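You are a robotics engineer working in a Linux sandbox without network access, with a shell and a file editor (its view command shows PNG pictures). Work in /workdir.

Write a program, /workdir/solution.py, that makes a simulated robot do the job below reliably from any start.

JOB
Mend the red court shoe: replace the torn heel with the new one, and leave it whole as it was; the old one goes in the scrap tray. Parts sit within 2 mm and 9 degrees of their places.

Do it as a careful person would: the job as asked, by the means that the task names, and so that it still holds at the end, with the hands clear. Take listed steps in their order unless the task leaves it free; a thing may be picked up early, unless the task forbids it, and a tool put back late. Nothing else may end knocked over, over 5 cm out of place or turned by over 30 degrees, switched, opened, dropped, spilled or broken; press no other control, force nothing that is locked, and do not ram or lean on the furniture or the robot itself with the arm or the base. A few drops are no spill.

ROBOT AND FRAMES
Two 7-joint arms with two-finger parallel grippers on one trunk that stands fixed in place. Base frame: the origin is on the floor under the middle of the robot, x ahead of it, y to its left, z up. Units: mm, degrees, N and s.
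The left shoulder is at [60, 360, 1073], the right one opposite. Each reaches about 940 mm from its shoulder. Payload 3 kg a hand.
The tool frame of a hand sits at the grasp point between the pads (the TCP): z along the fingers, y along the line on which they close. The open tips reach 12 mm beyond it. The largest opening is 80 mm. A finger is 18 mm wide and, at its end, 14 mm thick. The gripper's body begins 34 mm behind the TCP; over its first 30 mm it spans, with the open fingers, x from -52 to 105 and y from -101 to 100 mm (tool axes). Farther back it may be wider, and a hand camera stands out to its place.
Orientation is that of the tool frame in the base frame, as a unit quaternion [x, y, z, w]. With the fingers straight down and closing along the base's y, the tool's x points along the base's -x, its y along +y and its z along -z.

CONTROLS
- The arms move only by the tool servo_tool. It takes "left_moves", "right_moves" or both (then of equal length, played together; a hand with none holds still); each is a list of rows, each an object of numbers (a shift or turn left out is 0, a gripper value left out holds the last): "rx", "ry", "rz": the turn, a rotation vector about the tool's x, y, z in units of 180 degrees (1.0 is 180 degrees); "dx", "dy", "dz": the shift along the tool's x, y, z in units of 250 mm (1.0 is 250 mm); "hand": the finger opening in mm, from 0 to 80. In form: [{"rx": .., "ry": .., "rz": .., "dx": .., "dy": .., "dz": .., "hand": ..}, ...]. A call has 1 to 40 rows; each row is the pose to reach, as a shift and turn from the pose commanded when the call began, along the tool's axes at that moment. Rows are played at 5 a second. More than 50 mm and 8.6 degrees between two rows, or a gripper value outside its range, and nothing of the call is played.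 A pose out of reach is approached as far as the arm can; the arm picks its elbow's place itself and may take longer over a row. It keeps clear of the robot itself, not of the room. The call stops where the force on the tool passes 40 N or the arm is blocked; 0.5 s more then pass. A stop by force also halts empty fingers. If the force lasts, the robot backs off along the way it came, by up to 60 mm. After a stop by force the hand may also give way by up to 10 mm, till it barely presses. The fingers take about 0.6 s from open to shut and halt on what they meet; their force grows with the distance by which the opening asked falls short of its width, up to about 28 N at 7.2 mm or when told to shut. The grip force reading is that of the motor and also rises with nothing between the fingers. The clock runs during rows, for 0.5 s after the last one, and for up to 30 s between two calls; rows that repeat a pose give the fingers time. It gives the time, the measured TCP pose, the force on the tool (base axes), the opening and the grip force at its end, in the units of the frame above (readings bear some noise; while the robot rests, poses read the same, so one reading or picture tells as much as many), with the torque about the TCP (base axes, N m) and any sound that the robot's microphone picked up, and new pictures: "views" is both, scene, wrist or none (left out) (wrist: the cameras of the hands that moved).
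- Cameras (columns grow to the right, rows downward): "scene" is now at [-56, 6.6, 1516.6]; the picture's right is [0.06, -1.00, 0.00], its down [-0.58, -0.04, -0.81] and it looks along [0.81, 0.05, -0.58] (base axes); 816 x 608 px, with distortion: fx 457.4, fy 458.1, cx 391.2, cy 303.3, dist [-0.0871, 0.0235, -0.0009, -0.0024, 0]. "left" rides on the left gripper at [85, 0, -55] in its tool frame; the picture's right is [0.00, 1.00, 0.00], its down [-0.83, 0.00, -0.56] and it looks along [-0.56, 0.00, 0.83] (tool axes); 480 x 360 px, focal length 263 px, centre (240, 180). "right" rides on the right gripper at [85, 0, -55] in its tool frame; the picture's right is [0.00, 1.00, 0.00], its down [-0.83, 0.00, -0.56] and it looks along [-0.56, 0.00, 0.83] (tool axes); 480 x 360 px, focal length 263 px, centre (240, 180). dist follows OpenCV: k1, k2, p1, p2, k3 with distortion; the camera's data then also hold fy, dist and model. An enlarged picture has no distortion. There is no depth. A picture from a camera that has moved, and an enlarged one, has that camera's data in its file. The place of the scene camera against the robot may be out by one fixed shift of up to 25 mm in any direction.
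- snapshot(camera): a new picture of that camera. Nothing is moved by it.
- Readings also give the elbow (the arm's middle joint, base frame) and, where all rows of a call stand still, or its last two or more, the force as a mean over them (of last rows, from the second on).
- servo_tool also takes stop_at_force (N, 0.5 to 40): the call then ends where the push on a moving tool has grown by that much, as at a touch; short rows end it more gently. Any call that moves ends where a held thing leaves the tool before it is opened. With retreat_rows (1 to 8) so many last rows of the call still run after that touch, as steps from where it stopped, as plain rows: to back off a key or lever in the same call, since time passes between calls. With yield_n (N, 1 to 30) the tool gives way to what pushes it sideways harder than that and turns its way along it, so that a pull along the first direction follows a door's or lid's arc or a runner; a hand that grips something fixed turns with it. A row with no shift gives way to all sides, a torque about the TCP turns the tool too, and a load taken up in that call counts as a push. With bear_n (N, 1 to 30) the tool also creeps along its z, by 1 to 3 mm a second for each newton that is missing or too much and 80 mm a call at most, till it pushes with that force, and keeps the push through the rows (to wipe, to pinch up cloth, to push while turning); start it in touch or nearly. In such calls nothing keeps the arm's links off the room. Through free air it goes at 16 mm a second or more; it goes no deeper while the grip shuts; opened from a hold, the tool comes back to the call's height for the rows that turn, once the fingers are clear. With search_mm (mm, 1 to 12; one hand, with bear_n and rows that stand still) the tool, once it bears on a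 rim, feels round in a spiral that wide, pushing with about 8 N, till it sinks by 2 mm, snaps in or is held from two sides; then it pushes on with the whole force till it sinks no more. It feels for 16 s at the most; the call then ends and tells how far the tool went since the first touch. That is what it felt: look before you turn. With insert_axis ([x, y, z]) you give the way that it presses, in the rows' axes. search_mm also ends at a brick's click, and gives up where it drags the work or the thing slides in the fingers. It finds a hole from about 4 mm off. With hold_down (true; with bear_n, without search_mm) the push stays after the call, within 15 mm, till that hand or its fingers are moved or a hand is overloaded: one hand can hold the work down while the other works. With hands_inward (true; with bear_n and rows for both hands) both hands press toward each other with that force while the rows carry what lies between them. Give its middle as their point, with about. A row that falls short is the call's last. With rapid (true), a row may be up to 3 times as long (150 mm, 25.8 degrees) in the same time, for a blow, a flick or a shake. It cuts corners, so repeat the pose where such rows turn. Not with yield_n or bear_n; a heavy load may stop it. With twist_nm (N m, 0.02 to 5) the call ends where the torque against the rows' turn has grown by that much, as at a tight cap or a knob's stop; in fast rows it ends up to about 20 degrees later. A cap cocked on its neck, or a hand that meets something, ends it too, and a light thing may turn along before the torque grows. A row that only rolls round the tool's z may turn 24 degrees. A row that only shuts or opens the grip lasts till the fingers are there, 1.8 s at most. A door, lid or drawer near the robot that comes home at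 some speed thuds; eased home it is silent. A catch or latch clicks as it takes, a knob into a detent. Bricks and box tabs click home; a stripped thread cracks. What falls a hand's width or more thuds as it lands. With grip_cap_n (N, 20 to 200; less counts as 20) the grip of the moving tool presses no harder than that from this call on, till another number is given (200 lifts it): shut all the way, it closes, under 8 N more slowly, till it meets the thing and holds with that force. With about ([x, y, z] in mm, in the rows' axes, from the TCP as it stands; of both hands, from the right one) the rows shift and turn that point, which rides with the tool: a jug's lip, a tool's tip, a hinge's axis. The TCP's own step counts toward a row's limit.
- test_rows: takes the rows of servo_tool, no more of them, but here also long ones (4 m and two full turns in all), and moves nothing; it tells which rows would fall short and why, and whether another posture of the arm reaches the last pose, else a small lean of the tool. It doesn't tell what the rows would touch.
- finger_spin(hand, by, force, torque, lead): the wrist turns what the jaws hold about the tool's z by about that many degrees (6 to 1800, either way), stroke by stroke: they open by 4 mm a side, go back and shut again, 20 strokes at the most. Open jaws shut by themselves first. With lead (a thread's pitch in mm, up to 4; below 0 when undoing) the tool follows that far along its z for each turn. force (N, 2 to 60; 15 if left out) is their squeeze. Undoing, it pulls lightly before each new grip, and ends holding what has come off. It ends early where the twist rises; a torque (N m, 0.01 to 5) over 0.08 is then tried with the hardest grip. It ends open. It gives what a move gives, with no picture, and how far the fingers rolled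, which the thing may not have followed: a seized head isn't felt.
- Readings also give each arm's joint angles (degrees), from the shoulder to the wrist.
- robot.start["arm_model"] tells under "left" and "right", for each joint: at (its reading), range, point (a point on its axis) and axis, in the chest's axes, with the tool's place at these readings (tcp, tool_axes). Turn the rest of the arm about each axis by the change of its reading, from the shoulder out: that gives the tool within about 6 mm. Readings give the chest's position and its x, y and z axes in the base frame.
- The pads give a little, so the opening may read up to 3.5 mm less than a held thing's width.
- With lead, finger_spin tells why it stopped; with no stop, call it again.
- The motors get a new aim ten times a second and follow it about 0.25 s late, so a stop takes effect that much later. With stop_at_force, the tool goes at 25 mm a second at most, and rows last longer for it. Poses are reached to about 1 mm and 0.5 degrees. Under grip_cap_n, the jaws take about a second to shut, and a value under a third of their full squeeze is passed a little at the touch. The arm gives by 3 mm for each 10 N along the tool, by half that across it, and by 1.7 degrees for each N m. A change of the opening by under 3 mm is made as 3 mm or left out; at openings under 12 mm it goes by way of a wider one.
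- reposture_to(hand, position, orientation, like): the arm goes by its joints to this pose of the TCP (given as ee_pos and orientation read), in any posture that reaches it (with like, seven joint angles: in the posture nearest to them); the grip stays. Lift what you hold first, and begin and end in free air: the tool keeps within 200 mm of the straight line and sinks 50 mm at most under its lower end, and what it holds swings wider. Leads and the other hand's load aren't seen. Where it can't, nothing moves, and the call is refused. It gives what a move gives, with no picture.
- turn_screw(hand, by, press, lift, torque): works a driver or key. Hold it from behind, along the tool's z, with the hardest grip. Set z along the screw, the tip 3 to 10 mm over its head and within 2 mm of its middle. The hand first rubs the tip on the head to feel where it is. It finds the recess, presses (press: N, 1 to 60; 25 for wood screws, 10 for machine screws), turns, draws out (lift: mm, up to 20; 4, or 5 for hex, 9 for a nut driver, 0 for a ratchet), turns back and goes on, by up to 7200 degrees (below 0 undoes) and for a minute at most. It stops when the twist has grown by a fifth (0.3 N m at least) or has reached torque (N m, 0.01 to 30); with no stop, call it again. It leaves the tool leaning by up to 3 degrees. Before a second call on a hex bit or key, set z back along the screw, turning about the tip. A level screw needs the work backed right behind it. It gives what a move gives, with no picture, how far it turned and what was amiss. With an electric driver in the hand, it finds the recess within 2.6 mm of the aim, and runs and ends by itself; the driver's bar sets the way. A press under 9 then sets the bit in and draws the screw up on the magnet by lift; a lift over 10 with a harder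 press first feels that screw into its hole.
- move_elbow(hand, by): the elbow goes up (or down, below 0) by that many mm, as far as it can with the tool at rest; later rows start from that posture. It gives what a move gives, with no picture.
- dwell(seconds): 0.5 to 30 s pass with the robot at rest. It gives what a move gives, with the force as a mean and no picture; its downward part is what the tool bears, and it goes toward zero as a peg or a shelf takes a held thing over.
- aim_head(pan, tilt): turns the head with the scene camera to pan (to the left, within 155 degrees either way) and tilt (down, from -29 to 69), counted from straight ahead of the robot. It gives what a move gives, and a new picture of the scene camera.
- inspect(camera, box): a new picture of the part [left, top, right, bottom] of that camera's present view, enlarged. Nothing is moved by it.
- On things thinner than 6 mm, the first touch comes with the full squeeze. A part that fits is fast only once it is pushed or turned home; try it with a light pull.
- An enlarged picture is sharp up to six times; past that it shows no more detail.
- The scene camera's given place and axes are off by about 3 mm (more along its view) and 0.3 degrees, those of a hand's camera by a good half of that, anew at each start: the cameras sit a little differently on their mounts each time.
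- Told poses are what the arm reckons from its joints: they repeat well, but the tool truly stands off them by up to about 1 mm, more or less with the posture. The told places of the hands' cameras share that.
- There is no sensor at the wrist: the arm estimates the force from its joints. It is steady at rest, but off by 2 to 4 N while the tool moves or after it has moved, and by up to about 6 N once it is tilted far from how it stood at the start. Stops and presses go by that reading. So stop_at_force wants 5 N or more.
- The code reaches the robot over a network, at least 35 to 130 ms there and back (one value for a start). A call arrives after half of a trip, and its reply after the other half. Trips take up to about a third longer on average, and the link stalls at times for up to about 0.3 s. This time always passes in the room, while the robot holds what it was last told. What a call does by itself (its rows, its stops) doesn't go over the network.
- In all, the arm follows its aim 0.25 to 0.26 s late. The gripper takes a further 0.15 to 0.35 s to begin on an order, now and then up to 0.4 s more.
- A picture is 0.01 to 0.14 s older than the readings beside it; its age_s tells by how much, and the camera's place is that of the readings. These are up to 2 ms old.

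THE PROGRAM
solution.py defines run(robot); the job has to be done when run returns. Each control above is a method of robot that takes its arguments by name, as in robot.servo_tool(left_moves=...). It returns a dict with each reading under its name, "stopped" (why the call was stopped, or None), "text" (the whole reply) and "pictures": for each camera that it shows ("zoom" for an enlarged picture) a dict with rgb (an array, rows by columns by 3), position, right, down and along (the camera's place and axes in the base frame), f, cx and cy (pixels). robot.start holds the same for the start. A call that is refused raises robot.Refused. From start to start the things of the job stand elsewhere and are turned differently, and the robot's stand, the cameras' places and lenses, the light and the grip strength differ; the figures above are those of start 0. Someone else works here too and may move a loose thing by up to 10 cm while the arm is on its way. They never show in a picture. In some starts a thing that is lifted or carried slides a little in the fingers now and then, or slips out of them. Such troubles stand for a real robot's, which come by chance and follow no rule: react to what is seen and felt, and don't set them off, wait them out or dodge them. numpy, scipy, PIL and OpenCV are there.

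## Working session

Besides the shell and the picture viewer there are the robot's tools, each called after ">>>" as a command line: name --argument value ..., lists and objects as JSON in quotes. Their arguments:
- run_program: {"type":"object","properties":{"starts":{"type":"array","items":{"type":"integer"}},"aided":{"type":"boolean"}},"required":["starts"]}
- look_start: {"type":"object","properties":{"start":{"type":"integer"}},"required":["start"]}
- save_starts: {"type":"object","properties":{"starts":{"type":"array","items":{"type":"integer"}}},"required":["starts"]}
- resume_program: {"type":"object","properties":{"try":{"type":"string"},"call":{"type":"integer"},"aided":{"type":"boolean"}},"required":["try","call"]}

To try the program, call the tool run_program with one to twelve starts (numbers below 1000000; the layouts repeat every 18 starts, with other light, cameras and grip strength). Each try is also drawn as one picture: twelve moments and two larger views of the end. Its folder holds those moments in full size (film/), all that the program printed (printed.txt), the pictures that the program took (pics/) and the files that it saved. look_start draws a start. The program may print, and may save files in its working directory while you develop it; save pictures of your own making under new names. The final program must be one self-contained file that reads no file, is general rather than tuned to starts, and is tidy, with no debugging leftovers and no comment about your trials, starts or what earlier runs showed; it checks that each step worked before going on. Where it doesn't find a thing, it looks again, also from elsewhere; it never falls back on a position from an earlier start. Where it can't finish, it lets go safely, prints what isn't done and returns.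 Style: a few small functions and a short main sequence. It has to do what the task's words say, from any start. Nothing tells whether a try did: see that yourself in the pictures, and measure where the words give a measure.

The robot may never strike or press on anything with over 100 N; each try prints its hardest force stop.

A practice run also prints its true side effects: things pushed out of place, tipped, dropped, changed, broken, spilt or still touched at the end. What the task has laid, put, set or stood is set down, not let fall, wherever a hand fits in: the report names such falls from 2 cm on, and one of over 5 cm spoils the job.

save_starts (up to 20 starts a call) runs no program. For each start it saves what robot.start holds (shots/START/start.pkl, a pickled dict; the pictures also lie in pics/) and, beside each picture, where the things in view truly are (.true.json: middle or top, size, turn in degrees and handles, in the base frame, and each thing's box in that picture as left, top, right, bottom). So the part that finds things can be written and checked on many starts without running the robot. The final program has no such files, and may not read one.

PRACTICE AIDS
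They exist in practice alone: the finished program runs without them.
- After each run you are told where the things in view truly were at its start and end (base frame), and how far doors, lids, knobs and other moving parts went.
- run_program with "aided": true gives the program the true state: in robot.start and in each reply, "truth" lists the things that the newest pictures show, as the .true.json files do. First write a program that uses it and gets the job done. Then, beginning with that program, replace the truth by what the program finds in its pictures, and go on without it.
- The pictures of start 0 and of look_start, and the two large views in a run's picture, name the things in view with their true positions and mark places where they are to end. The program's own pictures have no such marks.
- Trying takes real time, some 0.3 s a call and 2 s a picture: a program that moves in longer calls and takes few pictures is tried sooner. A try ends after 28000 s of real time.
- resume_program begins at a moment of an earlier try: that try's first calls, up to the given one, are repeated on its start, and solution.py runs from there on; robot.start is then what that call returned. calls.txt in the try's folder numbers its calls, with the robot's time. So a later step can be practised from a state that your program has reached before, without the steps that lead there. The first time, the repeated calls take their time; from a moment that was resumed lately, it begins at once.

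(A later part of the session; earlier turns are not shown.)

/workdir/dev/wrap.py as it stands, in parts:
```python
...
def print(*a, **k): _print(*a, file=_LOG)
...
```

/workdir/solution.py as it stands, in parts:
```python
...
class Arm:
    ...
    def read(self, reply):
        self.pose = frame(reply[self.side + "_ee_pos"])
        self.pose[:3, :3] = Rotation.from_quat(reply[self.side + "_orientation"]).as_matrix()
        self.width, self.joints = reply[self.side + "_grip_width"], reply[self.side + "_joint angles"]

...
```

>>> run_program --starts '[130,131,132,133,134,135,136,137,138,139,140,141]'

```text
start 130: the program ran to its end; ended at 254 s after 127 calls; force stops 0; side effects: none; picture: runs/091_start130/film.png
truly, at the start (base frame, mm): new heel middle [676.0, 136.0, 873.0], turned -27.0 degrees; small heel tip middle [711.0, -177.0, 1006.0], turned 90.0 degrees; torn heel middle [711.0, -176.0, 984.0], turned 90.0 degrees; scrap tray top [702.0, -280.0, 854.0], turned -86.0 degrees; red court shoe middle [712.0, -85.0, 945.0], turned 90.0 degrees
truly, at the end (base frame, mm): new heel middle [711.0, -176.0, 984.0], turned 90.0 degrees; small heel tip middle [711.0, -177.0, 1006.0], turned 90.0 degrees; torn heel middle [702.0, -279.0, 877.0], turned 45.0 degrees; scrap tray top [702.0, -280.0, 854.0], turned -86.0 degrees
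truly, parts that move: top stock chest drawer slides from 0 (shut) to 343 (open) mm: 0 at the start, 0 to 0 on the way, 0 at the end; second stock chest drawer slides from 0 (shut) to 343 (open) mm: 0 at the start, 0 to 0 on the way, 0 at the end
Trying to pull the tip out of the heel: the heel tip slipped out of the right hand.
The shoe is mended.

start 131: the program ran to its end; ended at 227 s after 119 calls; force stops 0; side effects: none; picture: runs/091_start131/film.png
truly, at the start (base frame, mm): new heel middle [729.0, 179.0, 873.0], turned -50.0 degrees; small heel tip middle [711.0, -176.0, 1006.0], turned 90.0 degrees; torn heel middle [711.0, -176.0, 984.0], turned 90.0 degrees; scrap tray top [643.0, -291.0, 854.0], turned -95.0 degrees; scrap tray middle [643.0, -291.0, 864.0], turned -95.0 degrees; red court shoe middle [712.0, -85.0, 945.0], turned 90.0 degrees; drilled block middle [598.0, -150.0, 862.0], turned -73.0 degrees
truly, at the end (base frame, mm): new heel middle [713.0, -176.0, 984.0], turned 90.0 degrees; small heel tip middle [713.0, -176.0, 1006.0], turned 90.0 degrees; torn heel middle [644.0, -291.0, 877.0], turned 91.0 degrees; scrap tray top [643.0, -291.0, 854.0], turned -95.0 degrees; scrap tray middle [643.0, -291.0, 864.0], turned -95.0 degrees
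truly, parts that move: top stock chest drawer slides from 0 (shut) to 343 (open) mm: 0 at the start, 0 to 0 on the way, 0 at the end; second stock chest drawer slides from 0 (shut) to 343 (open) mm: 0 at the start, 0 to 0 on the way, 0 at the end
The shoe is mended.

start 132: the program ran to its end; ended at 233 s after 112 calls; force stops 0; side effects: none; picture: runs/091_start132/film.png
truly, at the start (base frame, mm): new heel middle [725.0, 230.0, 873.0], turned 80.0 degrees; small heel tip middle [761.0, -77.0, 1006.0], turned 90.0 degrees; torn heel middle [761.0, -76.0, 984.0], turned 90.0 degrees; scrap tray top [713.0, -185.0, 854.0], turned -81.0 degrees; red court shoe middle [762.0, 15.0, 945.0], turned 90.0 degrees; drilled block middle [666.0, 1.0, 862.0], turned -111.0 degrees; scrap tray middle [713.0, -185.0, 864.0], turned -81.0 degrees
truly, at the end (base frame, mm): new heel middle [762.0, -77.0, 984.0], turned 90.0 degrees; small heel tip middle [762.0, -77.0, 1006.0], turned 89.0 degrees; torn heel middle [711.0, -187.0, 877.0], turned 90.0 degrees; scrap tray top [713.0, -185.0, 854.0], turned -81.0 degrees
truly, parts that move: top stock chest drawer slides from 0 (shut) to 343 (open) mm: 0 at the start, 0 to 0 on the way, 0 at the end; second stock chest drawer slides from 0 (shut) to 343 (open) mm: 0 at the start, 0 to 0 on the way, 0 at the end
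The shoe is mended.

start 133: the program ran to its end; ended at 250 s after 118 calls; force stops 0; side effects: none; picture: runs/091_start133/film.png
truly, at the start (base frame, mm): new heel middle [639.0, 225.0, 873.0], turned 131.0 degrees; small heel tip middle [711.0, -77.0, 1006.0], turned 90.0 degrees; torn heel middle [711.0, -76.0, 984.0], turned 90.0 degrees; scrap tray top [674.0, -186.0, 854.0], turned -97.0 degrees; red court shoe middle [712.0, 15.0, 945.0], turned 90.0 degrees; drilled block middle [607.0, 46.0, 862.0], turned -67.0 degrees
truly, at the end (base frame, mm): new heel middle [712.0, -77.0, 984.0], turned 90.0 degrees; small heel tip middle [711.0, -77.0, 1006.0], turned 89.0 degrees; torn heel middle [674.0, -186.0, 877.0], turned 90.0 degrees; scrap tray top [674.0, -186.0, 854.0], turned -97.0 degrees
truly, parts that move: top stock chest drawer slides from 0 (shut) to 343 (open) mm: 0 at the start, 0 to 0 on the way, 0 at the end; second stock chest drawer slides from 0 (shut) to 343 (open) mm: 0 at the start, 0 to 0 on the way, 0 at the end
Trying to put the new heel over the post: the new heel is hard to get at.
The shoe is mended.

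start 134: the program ran to its end; ended at 213 s after 104 calls; force stops 0; side effects: none; picture: runs/091_start134/film.png
truly, at the start (base frame, mm): new heel middle [608.0, 149.0, 873.0], turned 38.0 degrees; small heel tip middle [711.0, -76.0, 1006.0], turned 90.0 degrees; torn heel middle [711.0, -76.0, 984.0], turned 90.0 degrees; scrap tray top [655.0, -184.0, 854.0], turned -95.0 degrees; red court shoe middle [712.0, 15.0, 945.0], turned 90.0 degrees; drilled block middle [617.0, 20.0, 862.0], turned -116.0 degrees; scrap tray middle [655.0, -184.0, 864.0], turned -95.0 degrees
truly, at the end (base frame, mm): new heel middle [712.0, -76.0, 984.0], turned 89.0 degrees; small heel tip middle [712.0, -76.0, 1006.0], turned 89.0 degrees; torn heel middle [654.0, -186.0, 877.0], turned 91.0 degrees; scrap tray top [655.0, -184.0, 854.0], turned -95.0 degrees
truly, parts that move: top stock chest drawer slides from 0 (shut) to 343 (open) mm: 0 at the start, 0 to 0 on the way, 0 at the end; second stock chest drawer slides from 0 (shut) to 343 (open) mm: 0 at the start, 0 to 0 on the way, 0 at the end
The shoe is mended.

start 135: the program ran to its end; ended at 221 s after 106 calls; force stops 0; side effects: none; picture: runs/091_start135/film.png
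truly, at the start (base frame, mm): new heel middle [683.0, 289.0, 873.0], turned 65.0 degrees; small heel tip middle [711.0, -27.0, 1006.0], turned 90.0 degrees; torn heel middle [711.0, -26.0, 984.0], turned 90.0 degrees; scrap tray top [637.0, -130.0, 854.0], turned -91.0 degrees; scrap tray middle [637.0, -130.0, 864.0], turned -91.0 degrees; red court shoe middle [712.0, 65.0, 945.0], turned 90.0 degrees
truly, at the end (base frame, mm): new heel middle [712.0, -26.0, 984.0], turned 91.0 degrees; small heel tip middle [712.0, -27.0, 1006.0], turned 90.0 degrees; torn heel middle [638.0, -130.0, 877.0], turned 90.0 degrees; scrap tray top [637.0, -130.0, 854.0], turned -91.0 degrees
truly, parts that move: top stock chest drawer slides from 0 (shut) to 343 (open) mm: 0 at the start, 0 to 0 on the way, 0 at the end; second stock chest drawer slides from 0 (shut) to 343 (open) mm: 0 at the start, 0 to 0 on the way, 0 at the end
The shoe is mended.

start 136: the program ran to its end; ended at 216 s after 108 calls; force stops 0; side effects: none; picture: runs/091_start136/film.png
truly, at the start (base frame, mm): new heel middle [693.0, 215.0, 873.0], turned 75.0 degrees; small heel tip middle [761.0, -77.0, 1006.0], turned 90.0 degrees; torn heel middle [761.0, -76.0, 984.0], turned 90.0 degrees; scrap tray top [724.0, -190.0, 854.0], turned -94.0 degrees; red court shoe middle [762.0, 15.0, 945.0], turned 90.0 degrees; drilled block middle [654.0, -59.0, 862.0], turned -75.0 degrees; scrap tray middle [724.0, -190.0, 864.0], turned -94.0 degrees; leaflet middle [944.0, 92.0, 983.0], turned -92.0 degrees
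truly, at the end (base frame, mm): new heel middle [761.0, -76.0, 984.0], turned 91.0 degrees; small heel tip middle [761.0, -77.0, 1006.0], turned 89.0 degrees; torn heel middle [723.0, -191.0, 877.0], turned 90.0 degrees; scrap tray top [724.0, -190.0, 854.0], turned -94.0 degrees
truly, parts that move: top stock chest drawer slides from 0 (shut) to 343 (open) mm: 0 at the start, 0 to 0 on the way, 0 at the end; second stock chest drawer slides from 0 (shut) to 343 (open) mm: 0 at the start, 0 to 0 on the way, 0 at the end
The shoe is mended.

start 137: the program ran to its end; ended at 233 s after 112 calls; force stops 0; side effects: none; picture: runs/091_start137/film.png
truly, at the start (base frame, mm): new heel middle [719.0, 189.0, 873.0], turned 87.0 degrees; small heel tip middle [761.0, -77.0, 1006.0], turned 90.0 degrees; torn heel middle [761.0, -76.0, 984.0], turned 90.0 degrees; scrap tray top [722.0, -192.0, 854.0], turned -96.0 degrees; red court shoe middle [762.0, 15.0, 945.0], turned 90.0 degrees; scrap tray middle [722.0, -192.0, 864.0], turned -96.0 degrees; drilled block middle [667.0, 3.0, 862.0], turned -89.0 degrees
truly, at the end (base frame, mm): new heel middle [761.0, -76.0, 984.0], turned 89.0 degrees; small heel tip middle [760.0, -77.0, 1006.0], turned 90.0 degrees; torn heel middle [722.0, -193.0, 877.0], turned 90.0 degrees; scrap tray top [722.0, -192.0, 854.0], turned -96.0 degrees
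truly, parts that move: top stock chest drawer slides from 0 (shut) to 343 (open) mm: 0 at the start, 0 to 0 on the way, 0 at the end; second stock chest drawer slides from 0 (shut) to 343 (open) mm: 0 at the start, 0 to 0 on the way, 0 at the end
Trying to put the new heel over the post: the new heel is not found where it was expected.
The shoe is mended.

start 138: the program ran to its end; ended at 247 s after 118 calls; force stops 0; side effects: none; picture: runs/091_start138/film.png
truly, at the start (base frame, mm): new heel middle [710.0, 162.0, 873.0], turned 54.0 degrees; small heel tip middle [761.0, -126.0, 1006.0], turned 90.0 degrees; torn heel middle [761.0, -126.0, 984.0], turned 90.0 degrees; scrap tray top [736.0, -233.0, 854.0], turned -94.0 degrees; red court shoe middle [762.0, -35.0, 945.0], turned 90.0 degrees; drilled block middle [649.0, -97.0, 862.0], turned -83.0 degrees
truly, at the end (base frame, mm): new heel middle [761.0, -126.0, 984.0], turned 90.0 degrees; small heel tip middle [761.0, -127.0, 1006.0], turned 89.0 degrees; torn heel middle [735.0, -234.0, 877.0], turned 45.0 degrees; scrap tray top [736.0, -233.0, 854.0], turned -94.0 degrees
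truly, parts that move: top stock chest drawer slides from 0 (shut) to 343 (open) mm: 0 at the start, 0 to 0 on the way, 0 at the end; second stock chest drawer slides from 0 (shut) to 343 (open) mm: 0 at the start, 0 to 0 on the way, 0 at the end
Trying to put the new heel over the post: the new heel is hard to get at.
The shoe is mended.

start 139: the program ran to its end; ended at 250 s after 124 calls; force stops 0; side effects: none; picture: runs/091_start139/film.png
truly, at the start (base frame, mm): new heel middle [627.0, 203.0, 873.0], turned 150.0 degrees; small heel tip middle [711.0, -76.0, 1006.0], turned 90.0 degrees; torn heel middle [711.0, -76.0, 984.0], turned 90.0 degrees; scrap tray top [675.0, -190.0, 854.0], turned -87.0 degrees; scrap tray middle [675.0, -190.0, 864.0], turned -87.0 degrees; red court shoe middle [712.0, 15.0, 945.0], turned 90.0 degrees
truly, at the end (base frame, mm): new heel middle [712.0, -76.0, 984.0], turned 91.0 degrees; small heel tip middle [712.0, -76.0, 1006.0], turned 89.0 degrees; torn heel middle [675.0, -191.0, 877.0], turned 91.0 degrees; scrap tray top [675.0, -190.0, 854.0], turned -87.0 degrees
truly, parts that move: top stock chest drawer slides from 0 (shut) to 343 (open) mm: 0 at the start, 0 to 0 on the way, 0 at the end; second stock chest drawer slides from 0 (shut) to 343 (open) mm: 0 at the start, 0 to 0 on the way, 0 at the end
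Trying to put the new heel over the post: the new heel is hard to get at.
The shoe is mended.

start 140: the program ran to its end; ended at 252 s after 118 calls; force stops 0; side effects: none; picture: runs/091_start140/film.png
truly, at the start (base frame, mm): new heel middle [678.0, 218.0, 873.0], turned -96.0 degrees; small heel tip middle [711.0, -77.0, 1006.0], turned 90.0 degrees; torn heel middle [711.0, -76.0, 984.0], turned 90.0 degrees; scrap tray top [670.0, -181.0, 854.0], turned -87.0 degrees; red court shoe middle [712.0, 15.0, 945.0], turned 90.0 degrees; scrap tray middle [670.0, -181.0, 864.0], turned -87.0 degrees
truly, at the end (base frame, mm): new heel middle [711.0, -76.0, 984.0], turned 90.0 degrees; small heel tip middle [711.0, -77.0, 1006.0], turned 89.0 degrees; torn heel middle [670.0, -181.0, 877.0], turned 90.0 degrees; scrap tray top [670.0, -181.0, 854.0], turned -87.0 degrees
truly, parts that move: top stock chest drawer slides from 0 (shut) to 343 (open) mm: 0 at the start, 0 to 0 on the way, 0 at the end; second stock chest drawer slides from 0 (shut) to 343 (open) mm: 0 at the start, 0 to 0 on the way, 0 at the end
Trying to put the new heel over the post: the new heel is hard to get at.
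The shoe is mended.

start 141: the program ran to its end; ended at 252 s after 121 calls; force stops 0; side effects: none; picture: runs/091_start141/film.png
truly, at the start (base frame, mm): new heel middle [738.0, 201.0, 873.0], turned -55.0 degrees; small heel tip middle [761.0, -76.0, 1006.0], turned 90.0 degrees; torn heel middle [761.0, -76.0, 984.0], turned 90.0 degrees; scrap tray top [703.0, -177.0, 854.0], turned -94.0 degrees; red court shoe middle [762.0, 15.0, 945.0], turned 90.0 degrees; drilled block middle [644.0, -52.0, 862.0], turned -90.0 degrees; leaflet middle [940.0, 38.0, 983.0], turned -92.0 degrees
truly, at the end (base frame, mm): new heel middle [760.0, -76.0, 984.0], turned 91.0 degrees; small heel tip middle [760.0, -77.0, 1006.0], turned 89.0 degrees; torn heel middle [703.0, -178.0, 877.0], turned 90.0 degrees; scrap tray top [703.0, -177.0, 854.0], turned -94.0 degrees
truly, parts that move: top stock chest drawer slides from 0 (shut) to 343 (open) mm: 0 at the start, 0 to 0 on the way, 0 at the end; second stock chest drawer slides from 0 (shut) to 343 (open) mm: 0 at the start, 0 to 0 on the way, 0 at the end
Trying to put the new heel over the post: the new heel is hard to get at.
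The shoe is mended.
```

```bash
cd /workdir; wc -l solution.py; python3 -c "import ast;ast.parse(open('solution.py').read());print('ok')"; ls runs | tail -15; ls runs/091_start141 | head; cat runs/091_start141/printed.txt; grep -n "open(\|pickle\|truth\|np.load\|imwrite" solution.py
```

```text
1008 solution.py
ok
090_start16
090_start3
090_start8
091_start130
091_start131
091_start132
091_start133
091_start134
091_start135
091_start136
091_start137
091_start138
091_start139
091_start140
091_start141
calls.txt
film
film.png
pics
printed.txt
solution.py
Trying to put the new heel over the post: the new heel is hard to get at.
The shoe is mended.
```

```bash
cd /workdir; sed -n 1,420p solution.py
```

```text
"""Replace the torn heel of the court shoe.

One hand holds the shoe down while the other pulls the heel tip and parks it in the drilled block.
The torn heel goes into the scrap tray, the new one goes over the post, and the tip is clicked in again.
Things are found by matching the outlines of their shapes with the edges in the pictures.
Poses are 4 x 4 matrices in the base frame; lengths are in mm, angles in degrees.
"""
from itertools import product

import cv2
import numpy as np
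from numpy.linalg import inv, norm
from scipy.ndimage import map_coordinates
from scipy.spatial.transform import Rotation


class Trouble(Exception):
    """The job cannot go on."""


class Setback(Trouble):
    """Something is not as it was taken to be: look again and repeat the step."""


# ---------------------------------------------------------------- poses

ALL_ROUND = range(0, 360, 15)


def frame(at=(0, 0, 0), yaw=0, pitch=0, roll=0):
    pose = np.eye(4)
    pose[:3, :3] = Rotation.from_euler("ZYX", [yaw, pitch, roll], degrees=True).as_matrix()
    pose[:3, 3] = at
    return pose


def carry(pose, points):
    return np.asarray(points, float) @ pose[:3, :3].T + pose[:3, 3]


def shifted(pose, by):
    return np.c_[pose[:, :3], pose[:, 3] + np.r_[by, 0]]


def lifted(pose, height):
    return shifted(pose, (0, 0, height))


def yaw_of(pose, axis=0):
    return np.degrees(np.arctan2(pose[1, axis], pose[0, axis]))


def tilt_of(pose):
    return np.degrees(np.arccos(np.clip(pose[2, 2], -1, 1)))


def apart(one, other):
    """The distance and the angle between two poses."""
    step = inv(one) @ other
    return norm(step[:3, 3]), np.degrees(Rotation.from_matrix(step[:3, :3]).magnitude())


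def near(one, other, distance, angle=180):
    return all(np.less_equal(apart(one, other), (distance, angle)))


# ---------------------------------------------------------------- shapes

def oblong(length, width, z, x=0, y=0):
    return np.array([(x + a * length / 2, y + b * width / 2, z) for a, b in ((1, 1), (-1, 1), (-1, -1), (1, -1))])


def rounded(length, width, radius, z, x=0):
    corners = oblong(length - 2 * radius, width - 2 * radius, z, x)
    turns = np.radians(np.add.outer([0, 90, 180, 270], [0, 30, 60, 90])).ravel()
    return corners.repeat(4, 0) + radius * np.c_[np.cos(turns), np.sin(turns), 0 * turns]


def disc(diameter, z, x=0):
    turns = np.arange(16) * np.pi / 8
    return (x, 0, z) + diameter / 2 * np.c_[np.cos(turns), np.sin(turns), 0 * turns]


def dee(front, back, half, z):
    """The section of a heel: flat towards +x, round at the back."""
    turns = np.linspace(-np.pi / 2, np.pi / 2, 15)
    x = back + 0.72 * (front - back) * (1 - np.abs(np.cos(turns)) ** 0.77)
    y = half * np.sign(turns) * np.abs(np.sin(turns)) ** 0.77
    return np.c_[np.r_[x, front, front], np.r_[y, half, -half], np.full(17, z)]


def flare(depth):
    wide = 15 * (depth / HEEL_HEIGHT) ** 1.7
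    return dee(13.3 + 1.05 * wide, -12.6 - wide, 13 + wide, -depth)


def box(low, high, **turn):
    return frame(**turn), low, high


class Shape:
    """How a thing looks, how it may lie, where it is held and what the hands keep clear of.

    Its layers are listed from the top down. A layer is a stack of rings and a tint: the weights of red,
    green and blue by which it outshines what lies around it. Searches go in steps of the grain.
    Rests are the tilts at which it can lie, each with the height of its lowest point over the bench.
    """

    def __init__(self, name, layers, grain, boxes=(), rests=((0, 0),), handle=None, width=None, least_merit=0.2):
        self.name, self.layers, self.grain, self.boxes = name, layers, grain, boxes
        self.rests, self.handle, self.width, self.least_merit = rests, handle, width, least_merit
        self.corners = np.concatenate([ring for rings, _ in layers for ring in rings])
        self.middle = (self.corners.min(0) + self.corners.max(0)) / 2
        self.size = norm(self.corners - self.middle, axis=1).max() + 4

    def lowest(self, pose):
        return carry(pose, self.corners)[:, 2].min()

    def resting(self, pose, point):
        """The pose, shifted so that the thing rests over the point."""
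        return shifted(pose, point - np.r_[carry(pose, self.middle)[:2], self.lowest(pose)])

    def ways_to_lie(self, points, turns=ALL_ROUND):
        """The poses in which the thing may lie on the points, grouped by the side it rests on."""
        return [[self.resting(frame(yaw=turn, pitch=tilt) @ frame(yaw=roll), point + (0, 0, height))
                 for point, turn in product(points, turns)]
                for tilt, height in self.rests for roll in range(0, 360, 45 if tilt % 180 else 360)]


RED, GREEN, BLACK, LIGHT = (1, -1, 0), (-1.5, 1.5, 0), (-0.6, -0.4, 0), (0.3, 0.3, 0.4)
WOOD, PALE, GREY, DULL = (0.6, 0.6, 0), (0, 0, 1), (-3, 0, 3), (-1, 0, 0)
RUBBER, WARM, ROSY, UNSEEN = (-2, -0.5, 1.7), (3, 1, -3.3), (1, -3, 2), (0, 0, 0)

BENCH = 850        # rough height of a bench: close looks give the real one
SEAT_HEIGHT = 157  # from the bench to the heel's top; the seat is the frame there, with x towards the toe
HEEL_HEIGHT, TRAY_HEIGHT, HEAD_HEIGHT, PIN_LENGTH = 46, 28, 8.3, 12

HEEL_RINGS = [flare(depth) for depth in np.linspace(0, HEEL_HEIGHT, 7)]
HEAD_RINGS = [dee(13.2, -12.7, 13, 0), dee(13.2, -12.7, 13, 7.3), dee(12.4, -11.9, 12.2, HEAD_HEIGHT)]
PIN_RINGS = [disc(3.8, 0), disc(3.8, 2.5 - PIN_LENGTH), disc(0.8, -PIN_LENGTH)]
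HOLLOW = ([oblong(12.7, 8.7, 0)], DULL)
HEEL_BUILD = dict(grain=3, boxes=[box((-28, -28, -HEEL_HEIGHT), (29, 28, 0))], rests=((0, 0), (108, 0)),
                  handle=(0, 0, -12), width=31)

HEEL = Shape("new heel", [HOLLOW, (HEEL_RINGS, RED)], **HEEL_BUILD)
TORN = Shape("torn heel", [HOLLOW, (HEEL_RINGS, WARM)], **HEEL_BUILD)
ON_SOLE = Shape("heel on the sole", [HOLLOW, (HEEL_RINGS, ROSY)], 3, rests=((93, 0),), least_merit=0.3)
TIP = Shape("heel tip", [(HEAD_RINGS, RUBBER), (PIN_RINGS, LIGHT)], 2, [box((-13, -13, 0), (13, 13, HEAD_HEIGHT))],
            rests=((0, 12), (43, 0), (180, 0), (90, 0)), handle=(0, 0, 5), width=25, least_merit=0.3)
HEAD = Shape("heel tip's head", [(HEAD_RINGS, BLACK)], 1.5, least_merit=0.33)
BORE = Shape("post's bore", [([disc(4.1, -0.3)], BLACK)], 0.4)
BLOCK = Shape("drilled block", [([disc(4.6, 0)], BLACK),
                                ([oblong(20.5, 20.5, 0), oblong(22, 22, -1), oblong(22, 22, -16)], PALE),
                                ([oblong(51.3, 51.3, -16), oblong(51.3, 51.3, -24)], WOOD)], 3,
              [box((-26, -26, -24), (26, 26, -16)), box((-11, -11, -16), (11, 11, 0))])
TRAY = Shape("scrap tray", [([rounded(150, 100, 10, 0)], GREY), ([oblong(140, 90, -TRAY_HEIGHT)], UNSEEN)], 5,
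             [box((far - 5, -wide, -TRAY_HEIGHT), (far, wide, 0), yaw=yaw)
              for far, wide, yaw in ((75, 50, 0), (50, 75, 90), (75, 50, 180), (50, 75, 270))])
LEAFLET = Shape("leaflet", [([oblong(420, 0, z, y=-0.47 * z) for z in heights], tint)
                            for heights, tint in (((60, 265), UNSEEN), ((0, 60), PALE))], 4,
                [box((-213, -80, -5), (213, 5, 295), roll=25)])
STAND = Shape("shoe stand", [([disc(22, -60, 168), disc(22, -149, 168)], GREEN),
                             ([rounded(224, 74, 14, z, 90.5) for z in (-149, -SEAT_HEIGHT)], GREEN)], 5,
              [box((-7, -5, -50), (7, 5, 0)), box((-42, -37, -SEAT_HEIGHT), (60, 37, -40)),
               box((-110, -42, -140), (0, 42, 0), at=(126, 0, 9), pitch=-30),
               box((120, -43, -SEAT_HEIGHT), (175, 43, 11)), box((175, -30, -SEAT_HEIGHT), (211, 30, 11))])
PADS = Shape("finger pads", [([oblong(19, 8.5, z, y=y) for z in (-4.9, 9)], BLACK) for y in (-44.7, 44.7)], 1.5)


# ---------------------------------------------------------------- pictures

COMPASS = disc(2, 0)[::2, :2].T


def lens(picture):
    """The matrix that takes a ray to its pixel, times its depth."""
    return np.array([picture["f"] * picture["right"] + picture["cx"] * picture["along"],
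                     picture["f"] * picture["down"] + picture["cy"] * picture["along"], picture["along"]])


def project(picture, points):
    pixels = (points - picture["position"]) @ lens(picture).T
    return pixels[..., :2] / pixels[..., 2:]


def pixel_size(picture, point):
    return (point - picture["position"]) @ picture["along"] / picture["f"]


def paint(mask, pixels):
    """Fill the hull of the pixels in the mask and give the indices of its corners."""
    corners = cv2.convexHull(pixels.astype(np.float32), returnPoints=False)[:, 0]
    cv2.fillConvexPoly(mask, np.round(pixels[corners] * 16).astype(np.int32), 1, shift=4)
    return corners


def hide(picture, pose, corners):
    """Mark what lies behind the corners as out of sight."""
    paint(picture["hidden"], project(picture, carry(pose, corners)))


def red_area(picture, pose, corners):
    """How many square mm look red within the corners."""
    within = np.zeros_like(picture["hidden"])
    paint(within, project(picture, carry(pose, corners)))
    red, green, _ = picture["planes"][:, within > 0]
    redness = red / (green + 5)
    return np.sum(redness > 1.6 * np.median(redness)) * pixel_size(picture, pose[:3, 3]) ** 2


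def outline(shape, pose, picture, hidden, gap):
    """Points along the visible outline (shape's frame), their outward normals in the picture and their tints."""
    covered = hidden.copy()
    last = np.array(covered.shape[::-1]) - 1
    found = []
    for rings, tint in shape.layers[::1 if carry(inv(pose), picture["position"])[2] > 0 else -1]:
        points, normals = [], []
        for k in range(max(1, len(rings) - 1)):
            corners = np.concatenate(rings[k:k + 2])
            pixels = project(picture, carry(pose, corners))
            a = paint(covered, pixels)
            b = np.roll(a, -1)
            ends = np.r_[0, np.cumsum(norm(corners[b] - corners[a], axis=1))]
            steps = np.linspace(0, ends[-1], max(12, int(ends[-1] / gap)), endpoint=False) + 0.1
            edge = np.searchsorted(ends, steps) - 1
            share = (steps - ends[edge]) / np.diff(ends)[edge]
            points.append(corners[a[edge]] + share[:, None] * (corners[b] - corners[a])[edge])
            outward = (pixels[b] - pixels[a])[edge] @ [[0, -1], [1, 0]]
            normals.append(outward / norm(outward, axis=1, keepdims=True))
        points, normals = np.concatenate(points), np.concatenate(normals)
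        beside = np.round(project(picture, carry(pose, points)) + 2 * normals).astype(int)
        seen = ((beside > 3) & (beside < last - 3)).all(1) & any(tint)
        seen[seen] = covered[beside[seen, 1], beside[seen, 0]] == 0
        found.append(np.c_[points, normals, np.tile(tint, (len(points), 1))][seen])
    return np.split(np.concatenate(found), [3, 5], axis=1)


def search(shape, picture, guesses, radius):
    """Slide each guessed pose over its level plane; give the best match with the edges and its score (up to 1)."""
    shrink = min(1, 2 * pixel_size(picture, np.mean(guesses, 0)[:3, 3]) / shape.grain)
    small = cv2.resize(picture["rgb"].astype(np.float32), None, fx=shrink, fy=shrink, interpolation=cv2.INTER_AREA)
    logs = cv2.GaussianBlur(np.log(small + 12), (0, 0), 1.3)
    shown = 1 - cv2.resize(picture["hidden"], logs.shape[1::-1], interpolation=cv2.INTER_NEAREST)
    fields = {}
    for tint in {tint for _, tint in shape.layers}:
        slopes = np.dstack(np.gradient(logs @ np.float32(tint))[::-1])
        fields[tint] = -slopes * (shown / (norm(slopes, axis=2) + 0.04))[..., None]
    steps = np.arange(-radius, radius + 0.1, shape.grain)
    shifts = np.array(list(product(steps, steps, [0])))
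    small_lens = np.array([[shrink, 0, shrink / 2 - 0.5], [0, shrink, shrink / 2 - 0.5], [0, 0, 1]]) @ lens(picture)
    moves = np.float32(small_lens @ shifts.T)[:, None]
    best, nothing = (guesses[0], 0), np.zeros_like(picture["hidden"])
    for guess in guesses:
        points, normals, tints = outline(shape, guess, picture, nothing, 1.5 * shape.grain)
        rays = np.float32(small_lens @ (carry(guess, points) - picture["position"]).T)[..., None]
        matches = np.zeros((len(points), len(shifts)), np.float32)
        for tint in {tuple(tint) for tint in tints}:
            own = (tints == tint).all(1)
            columns, rows, depths = rays[:, own] + moves
            falls = cv2.remap(fields[tint], columns / depths, rows / depths, cv2.INTER_NEAREST)
            matches[own] = (falls @ np.float32(normals[own, :, None]))[..., 0]
        facing = np.float32(np.maximum(normals @ COMPASS, 0) ** 4)
        weakest_side = ((facing / (facing.sum(0) + 0.1)).T @ matches).min(0)
        scores = (matches.sum(0) / max(len(points), 12) + weakest_side) / 2
        if scores.max() > best[1]:
            best = shifted(guess, shifts[scores.argmax()]), scores.max()
    return best


def find_edges(picture, pixels, normals, tints, reach):
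    """How far along its normal the strongest edge lies from each pixel, and its strength."""
    steps = np.arange(-reach - 5, reach + 6)
    where = np.moveaxis(pixels[:, None] + steps[:, None] * normals[:, None], -1, 0)[::-1]
    colours = np.stack([map_coordinates(plane, where, order=1, mode="nearest") for plane in picture["planes"]], -1)
    falls = (colours[:, 2:-4] - colours[:, 4:-2])
    levels = (colours[:, :-6] + colours[:, 6:]) / 2 + 12
    each = np.arange(len(pixels))
    strength = np.einsum("nsc,nc->ns", falls / levels, tints)[:, 2:-2]
    inside = np.einsum("nsc,nc->ns", np.log(colours[:, 2:-8] + 12), tints)
    for tint in np.unique(tints, axis=0):  # an edge counts less where its inner side lacks the layer's usual tint
        own = (tints == tint).all(1)
        usual = np.median(inside[each, strength.argmax(1)][own])
        strength[own] *= np.exp(3 * np.minimum(inside[own] - usual, 0))
    peak = strength.argmax(1) + 2
    slope = np.einsum("nsc,nc->ns", falls, tints / levels[each, peak])
    peak += np.argmax([slope[each, peak + k] for k in (-1, 0, 1)], 0) - 1
    before, top, after = (slope[each, peak + k] for k in (-1, 0, 1))
    between = np.clip((before - after) / (2 * np.minimum(before - 2 * top + after, -1e-6)), -1, 1)
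    return steps[peak + 3] + between, top


def refine(shape, pose, pictures, slack, reach, axes):
    """Pull the pose onto the edges; give it with the share of the outline that lies on one.

    Slack tells how far the pose may be off along and about the x, y and z of the axes.
    """
    weights = np.diag(1 / np.square(slack))
    change = np.zeros(6)

    def changed(by):
        return axes @ frame(by[:3], *by[:2:-1]) @ inv(axes) @ pose

    for span in np.geomspace(reach, 0.6, 9):
        slopes, misses, trust, shares = [], [], [], []
        trials = [changed(change + 0.01 * step) for step in np.eye(7, 6)]
        for picture in pictures:
            size = pixel_size(picture, pose[:3, 3])
            points, normals, tints = outline(shape, trials[6], picture, picture["hidden"], shape.grain / 3)
            pixels = np.array([project(picture, carry(trial, points)) for trial in trials])
            offsets, strength = find_edges(picture, pixels[6], normals, tints, int(max(3, span / size)))
            slopes.append(((pixels[:6] - pixels[6]) * normals).sum(-1).T * size / 0.01)
            misses.append(offsets * size)
            trust.append(np.clip(strength / 0.1, 0, 1) ** 2)
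            if len(points) >= 8:
                shares.append(np.mean((np.abs(offsets) < max(2, 0.5 / size)) & (strength > 0.03)))
        if not shares:
            return pose, 0
        slopes, misses, trust = map(np.concatenate, (slopes, misses, trust))
        step = np.zeros(6)
        for _ in range(5):
            weighted = slopes.T * trust / (1 + ((misses - slopes @ step) / (0.35 * span)) ** 2) / 0.4 ** 2
            step = np.linalg.solve(weighted @ slopes + weights, weighted @ misses - weights @ change)
        change += step
    return changed(change), min(np.mean(shares), 1.5 * min(shares))


def match(shape, pictures, groups, radius):
    """The pose that suits the pictures best, starting from each group of guesses, and its merit (up to 1)."""
    best = groups[0][0], 0
    for guesses, picture in product(groups, pictures):
        pose, score = search(shape, picture, guesses, radius)
        height = shape.grain if len(pictures) > 1 else 0.01
        tilted = tilt_of(pose) > 5
        tilt = 10 if tilted else 0.01
        pose, share = refine(shape, pose, pictures, (15, 15, height, tilt, tilt, 10), 2 * shape.grain + 2,
                             frame(pose[:3, 3]))
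        sunk = shape.lowest(guesses[0]) - shape.lowest(pose)
        merit = score * share * np.clip(2 - sunk / 3, 0, 1)
        if merit > best[1] and tilted == (tilt_of(pose) > 5):
            best = pose, merit
    return best


def enlarge(robot, name, camera, point, size):
    """An enlarged picture of what lies within the size around the point."""
    whole = np.array(camera["rgb"].shape[1::-1])
    half = whole / 2 * np.clip(2 * size / pixel_size(camera, point) / whole[1], 1 / 6, 1)
    middle = np.clip(project(camera, point), half, whole - half)
    box = [int(edge) for edge in np.r_[middle - half, middle + half]]
    picture = robot.inspect(camera=name, box=box)["pictures"]["zoom"]
    picture = dict(picture, **{key: np.array(picture[key], float) for key in ("position", "right", "down", "along")})
    picture["cx"], picture["cy"] = picture["cx"] - 0.5, picture["cy"] - 0.5
    picture["planes"] = np.moveaxis(cv2.GaussianBlur(picture["rgb"].astype(np.float32), (0, 0), 1.3), -1, 0)
    picture["hidden"] = np.zeros(picture["rgb"].shape[:2], np.uint8)
    return picture


# ---------------------------------------------------------------- arms

DOWN = frame(pitch=180)  # fingers straight down, the hand's camera on the -x side
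FINGERTIP, CAMERA = 12.3, (85, 0, -55)
STRETCH, WRIST_HEIGHT, WRIST_OFFSET = 712, 207, 88  # shoulder to wrist; wrist behind and beside the TCP
HOVER = 45


def grip_at(point, turn=0, lean=12):
    """The tool's pose with the fingertips at the point, leaning towards its camera."""
    return frame(point, turn, -lean) @ DOWN @ frame((0, 0, -FINGERTIP))


def lean_of(grip):
    return np.degrees(np.arctan2(-grip[2, 0], -grip[2, 2]))


def lattice(low, high):
    return np.array(list(product(*(np.linspace(a, b, int((b - a) / 18) + 2) for a, b in zip(low, high)))))


HAND = np.concatenate([lattice((-32, -102, -100), (32, 102, -34)), lattice((-52, -30, -100), (-32, 30, -45)),
                       lattice((65, -22, -80), (105, 22, -35)), lattice((-52, -52, -280), (52, 52, -100))])
FINGERS = np.concatenate([lattice((-9, -40, -10), (9, 40, FINGERTIP)), lattice((-12, -55, -34), (12, 55, -20))])


class Arm:
    def __init__(self, robot, side):
        self.robot, self.side = robot, side
        self.sign = 1 if side == "left" else -1
        self.shoulder = np.array([60, 360 * self.sign, 1073])
        self.rest = grip_at((440, 460 * self.sign, 1180))
        self.load = self.in_hand = None
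        self.mishaps = 0
        self.read(robot.start)
        self.first_pose, self.first_picture = self.pose, robot.start["pictures"][side]
        self.told_error = self.first_picture["position"] - carry(self.pose, CAMERA)
        self.mount_error = np.zeros(3)

    def read(self, reply):
        self.pose = frame(reply[self.side + "_ee_pos"])
        self.pose[:3, :3] = Rotation.from_quat(reply[self.side + "_orientation"]).as_matrix()
        self.width, self.joints = reply[self.side + "_grip_width"], reply[self.side + "_joint angles"]

    def call(self, control, **arguments):
        """Use a control that moves the arm, and check that the load is still held."""
        reply = getattr(self.robot, control)(**arguments)
        self.read(self.robot.dwell(seconds=1) if self.load and "left the tool" in str(reply["stopped"]) else reply)
        if self.load and self.width < 3:
            lost = self.load
            self.let_go()
            raise Setback(f"the {lost.name} slipped out of the {self.side} hand")
        return reply

    def wrist_turn(self, pose):
        """The hand's yaw at the middle of the wrist's range, and the pose's yaw counted from there."""
        out = pose[:3, 3] - self.shoulder
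        middle = np.degrees(np.arctan2(out[1], out[0])) - 45 * self.sign
        return middle, (yaw_of(pose @ DOWN) - middle + 180) % 360 - 180

    def stretch_left(self, pose):
        x, y, z = (self.shoulder - pose[:3, 3]) @ pose[:3, :3]
        return STRETCH - np.hypot(np.hypot(x, y) - WRIST_OFFSET, z + WRIST_HEIGHT)
```

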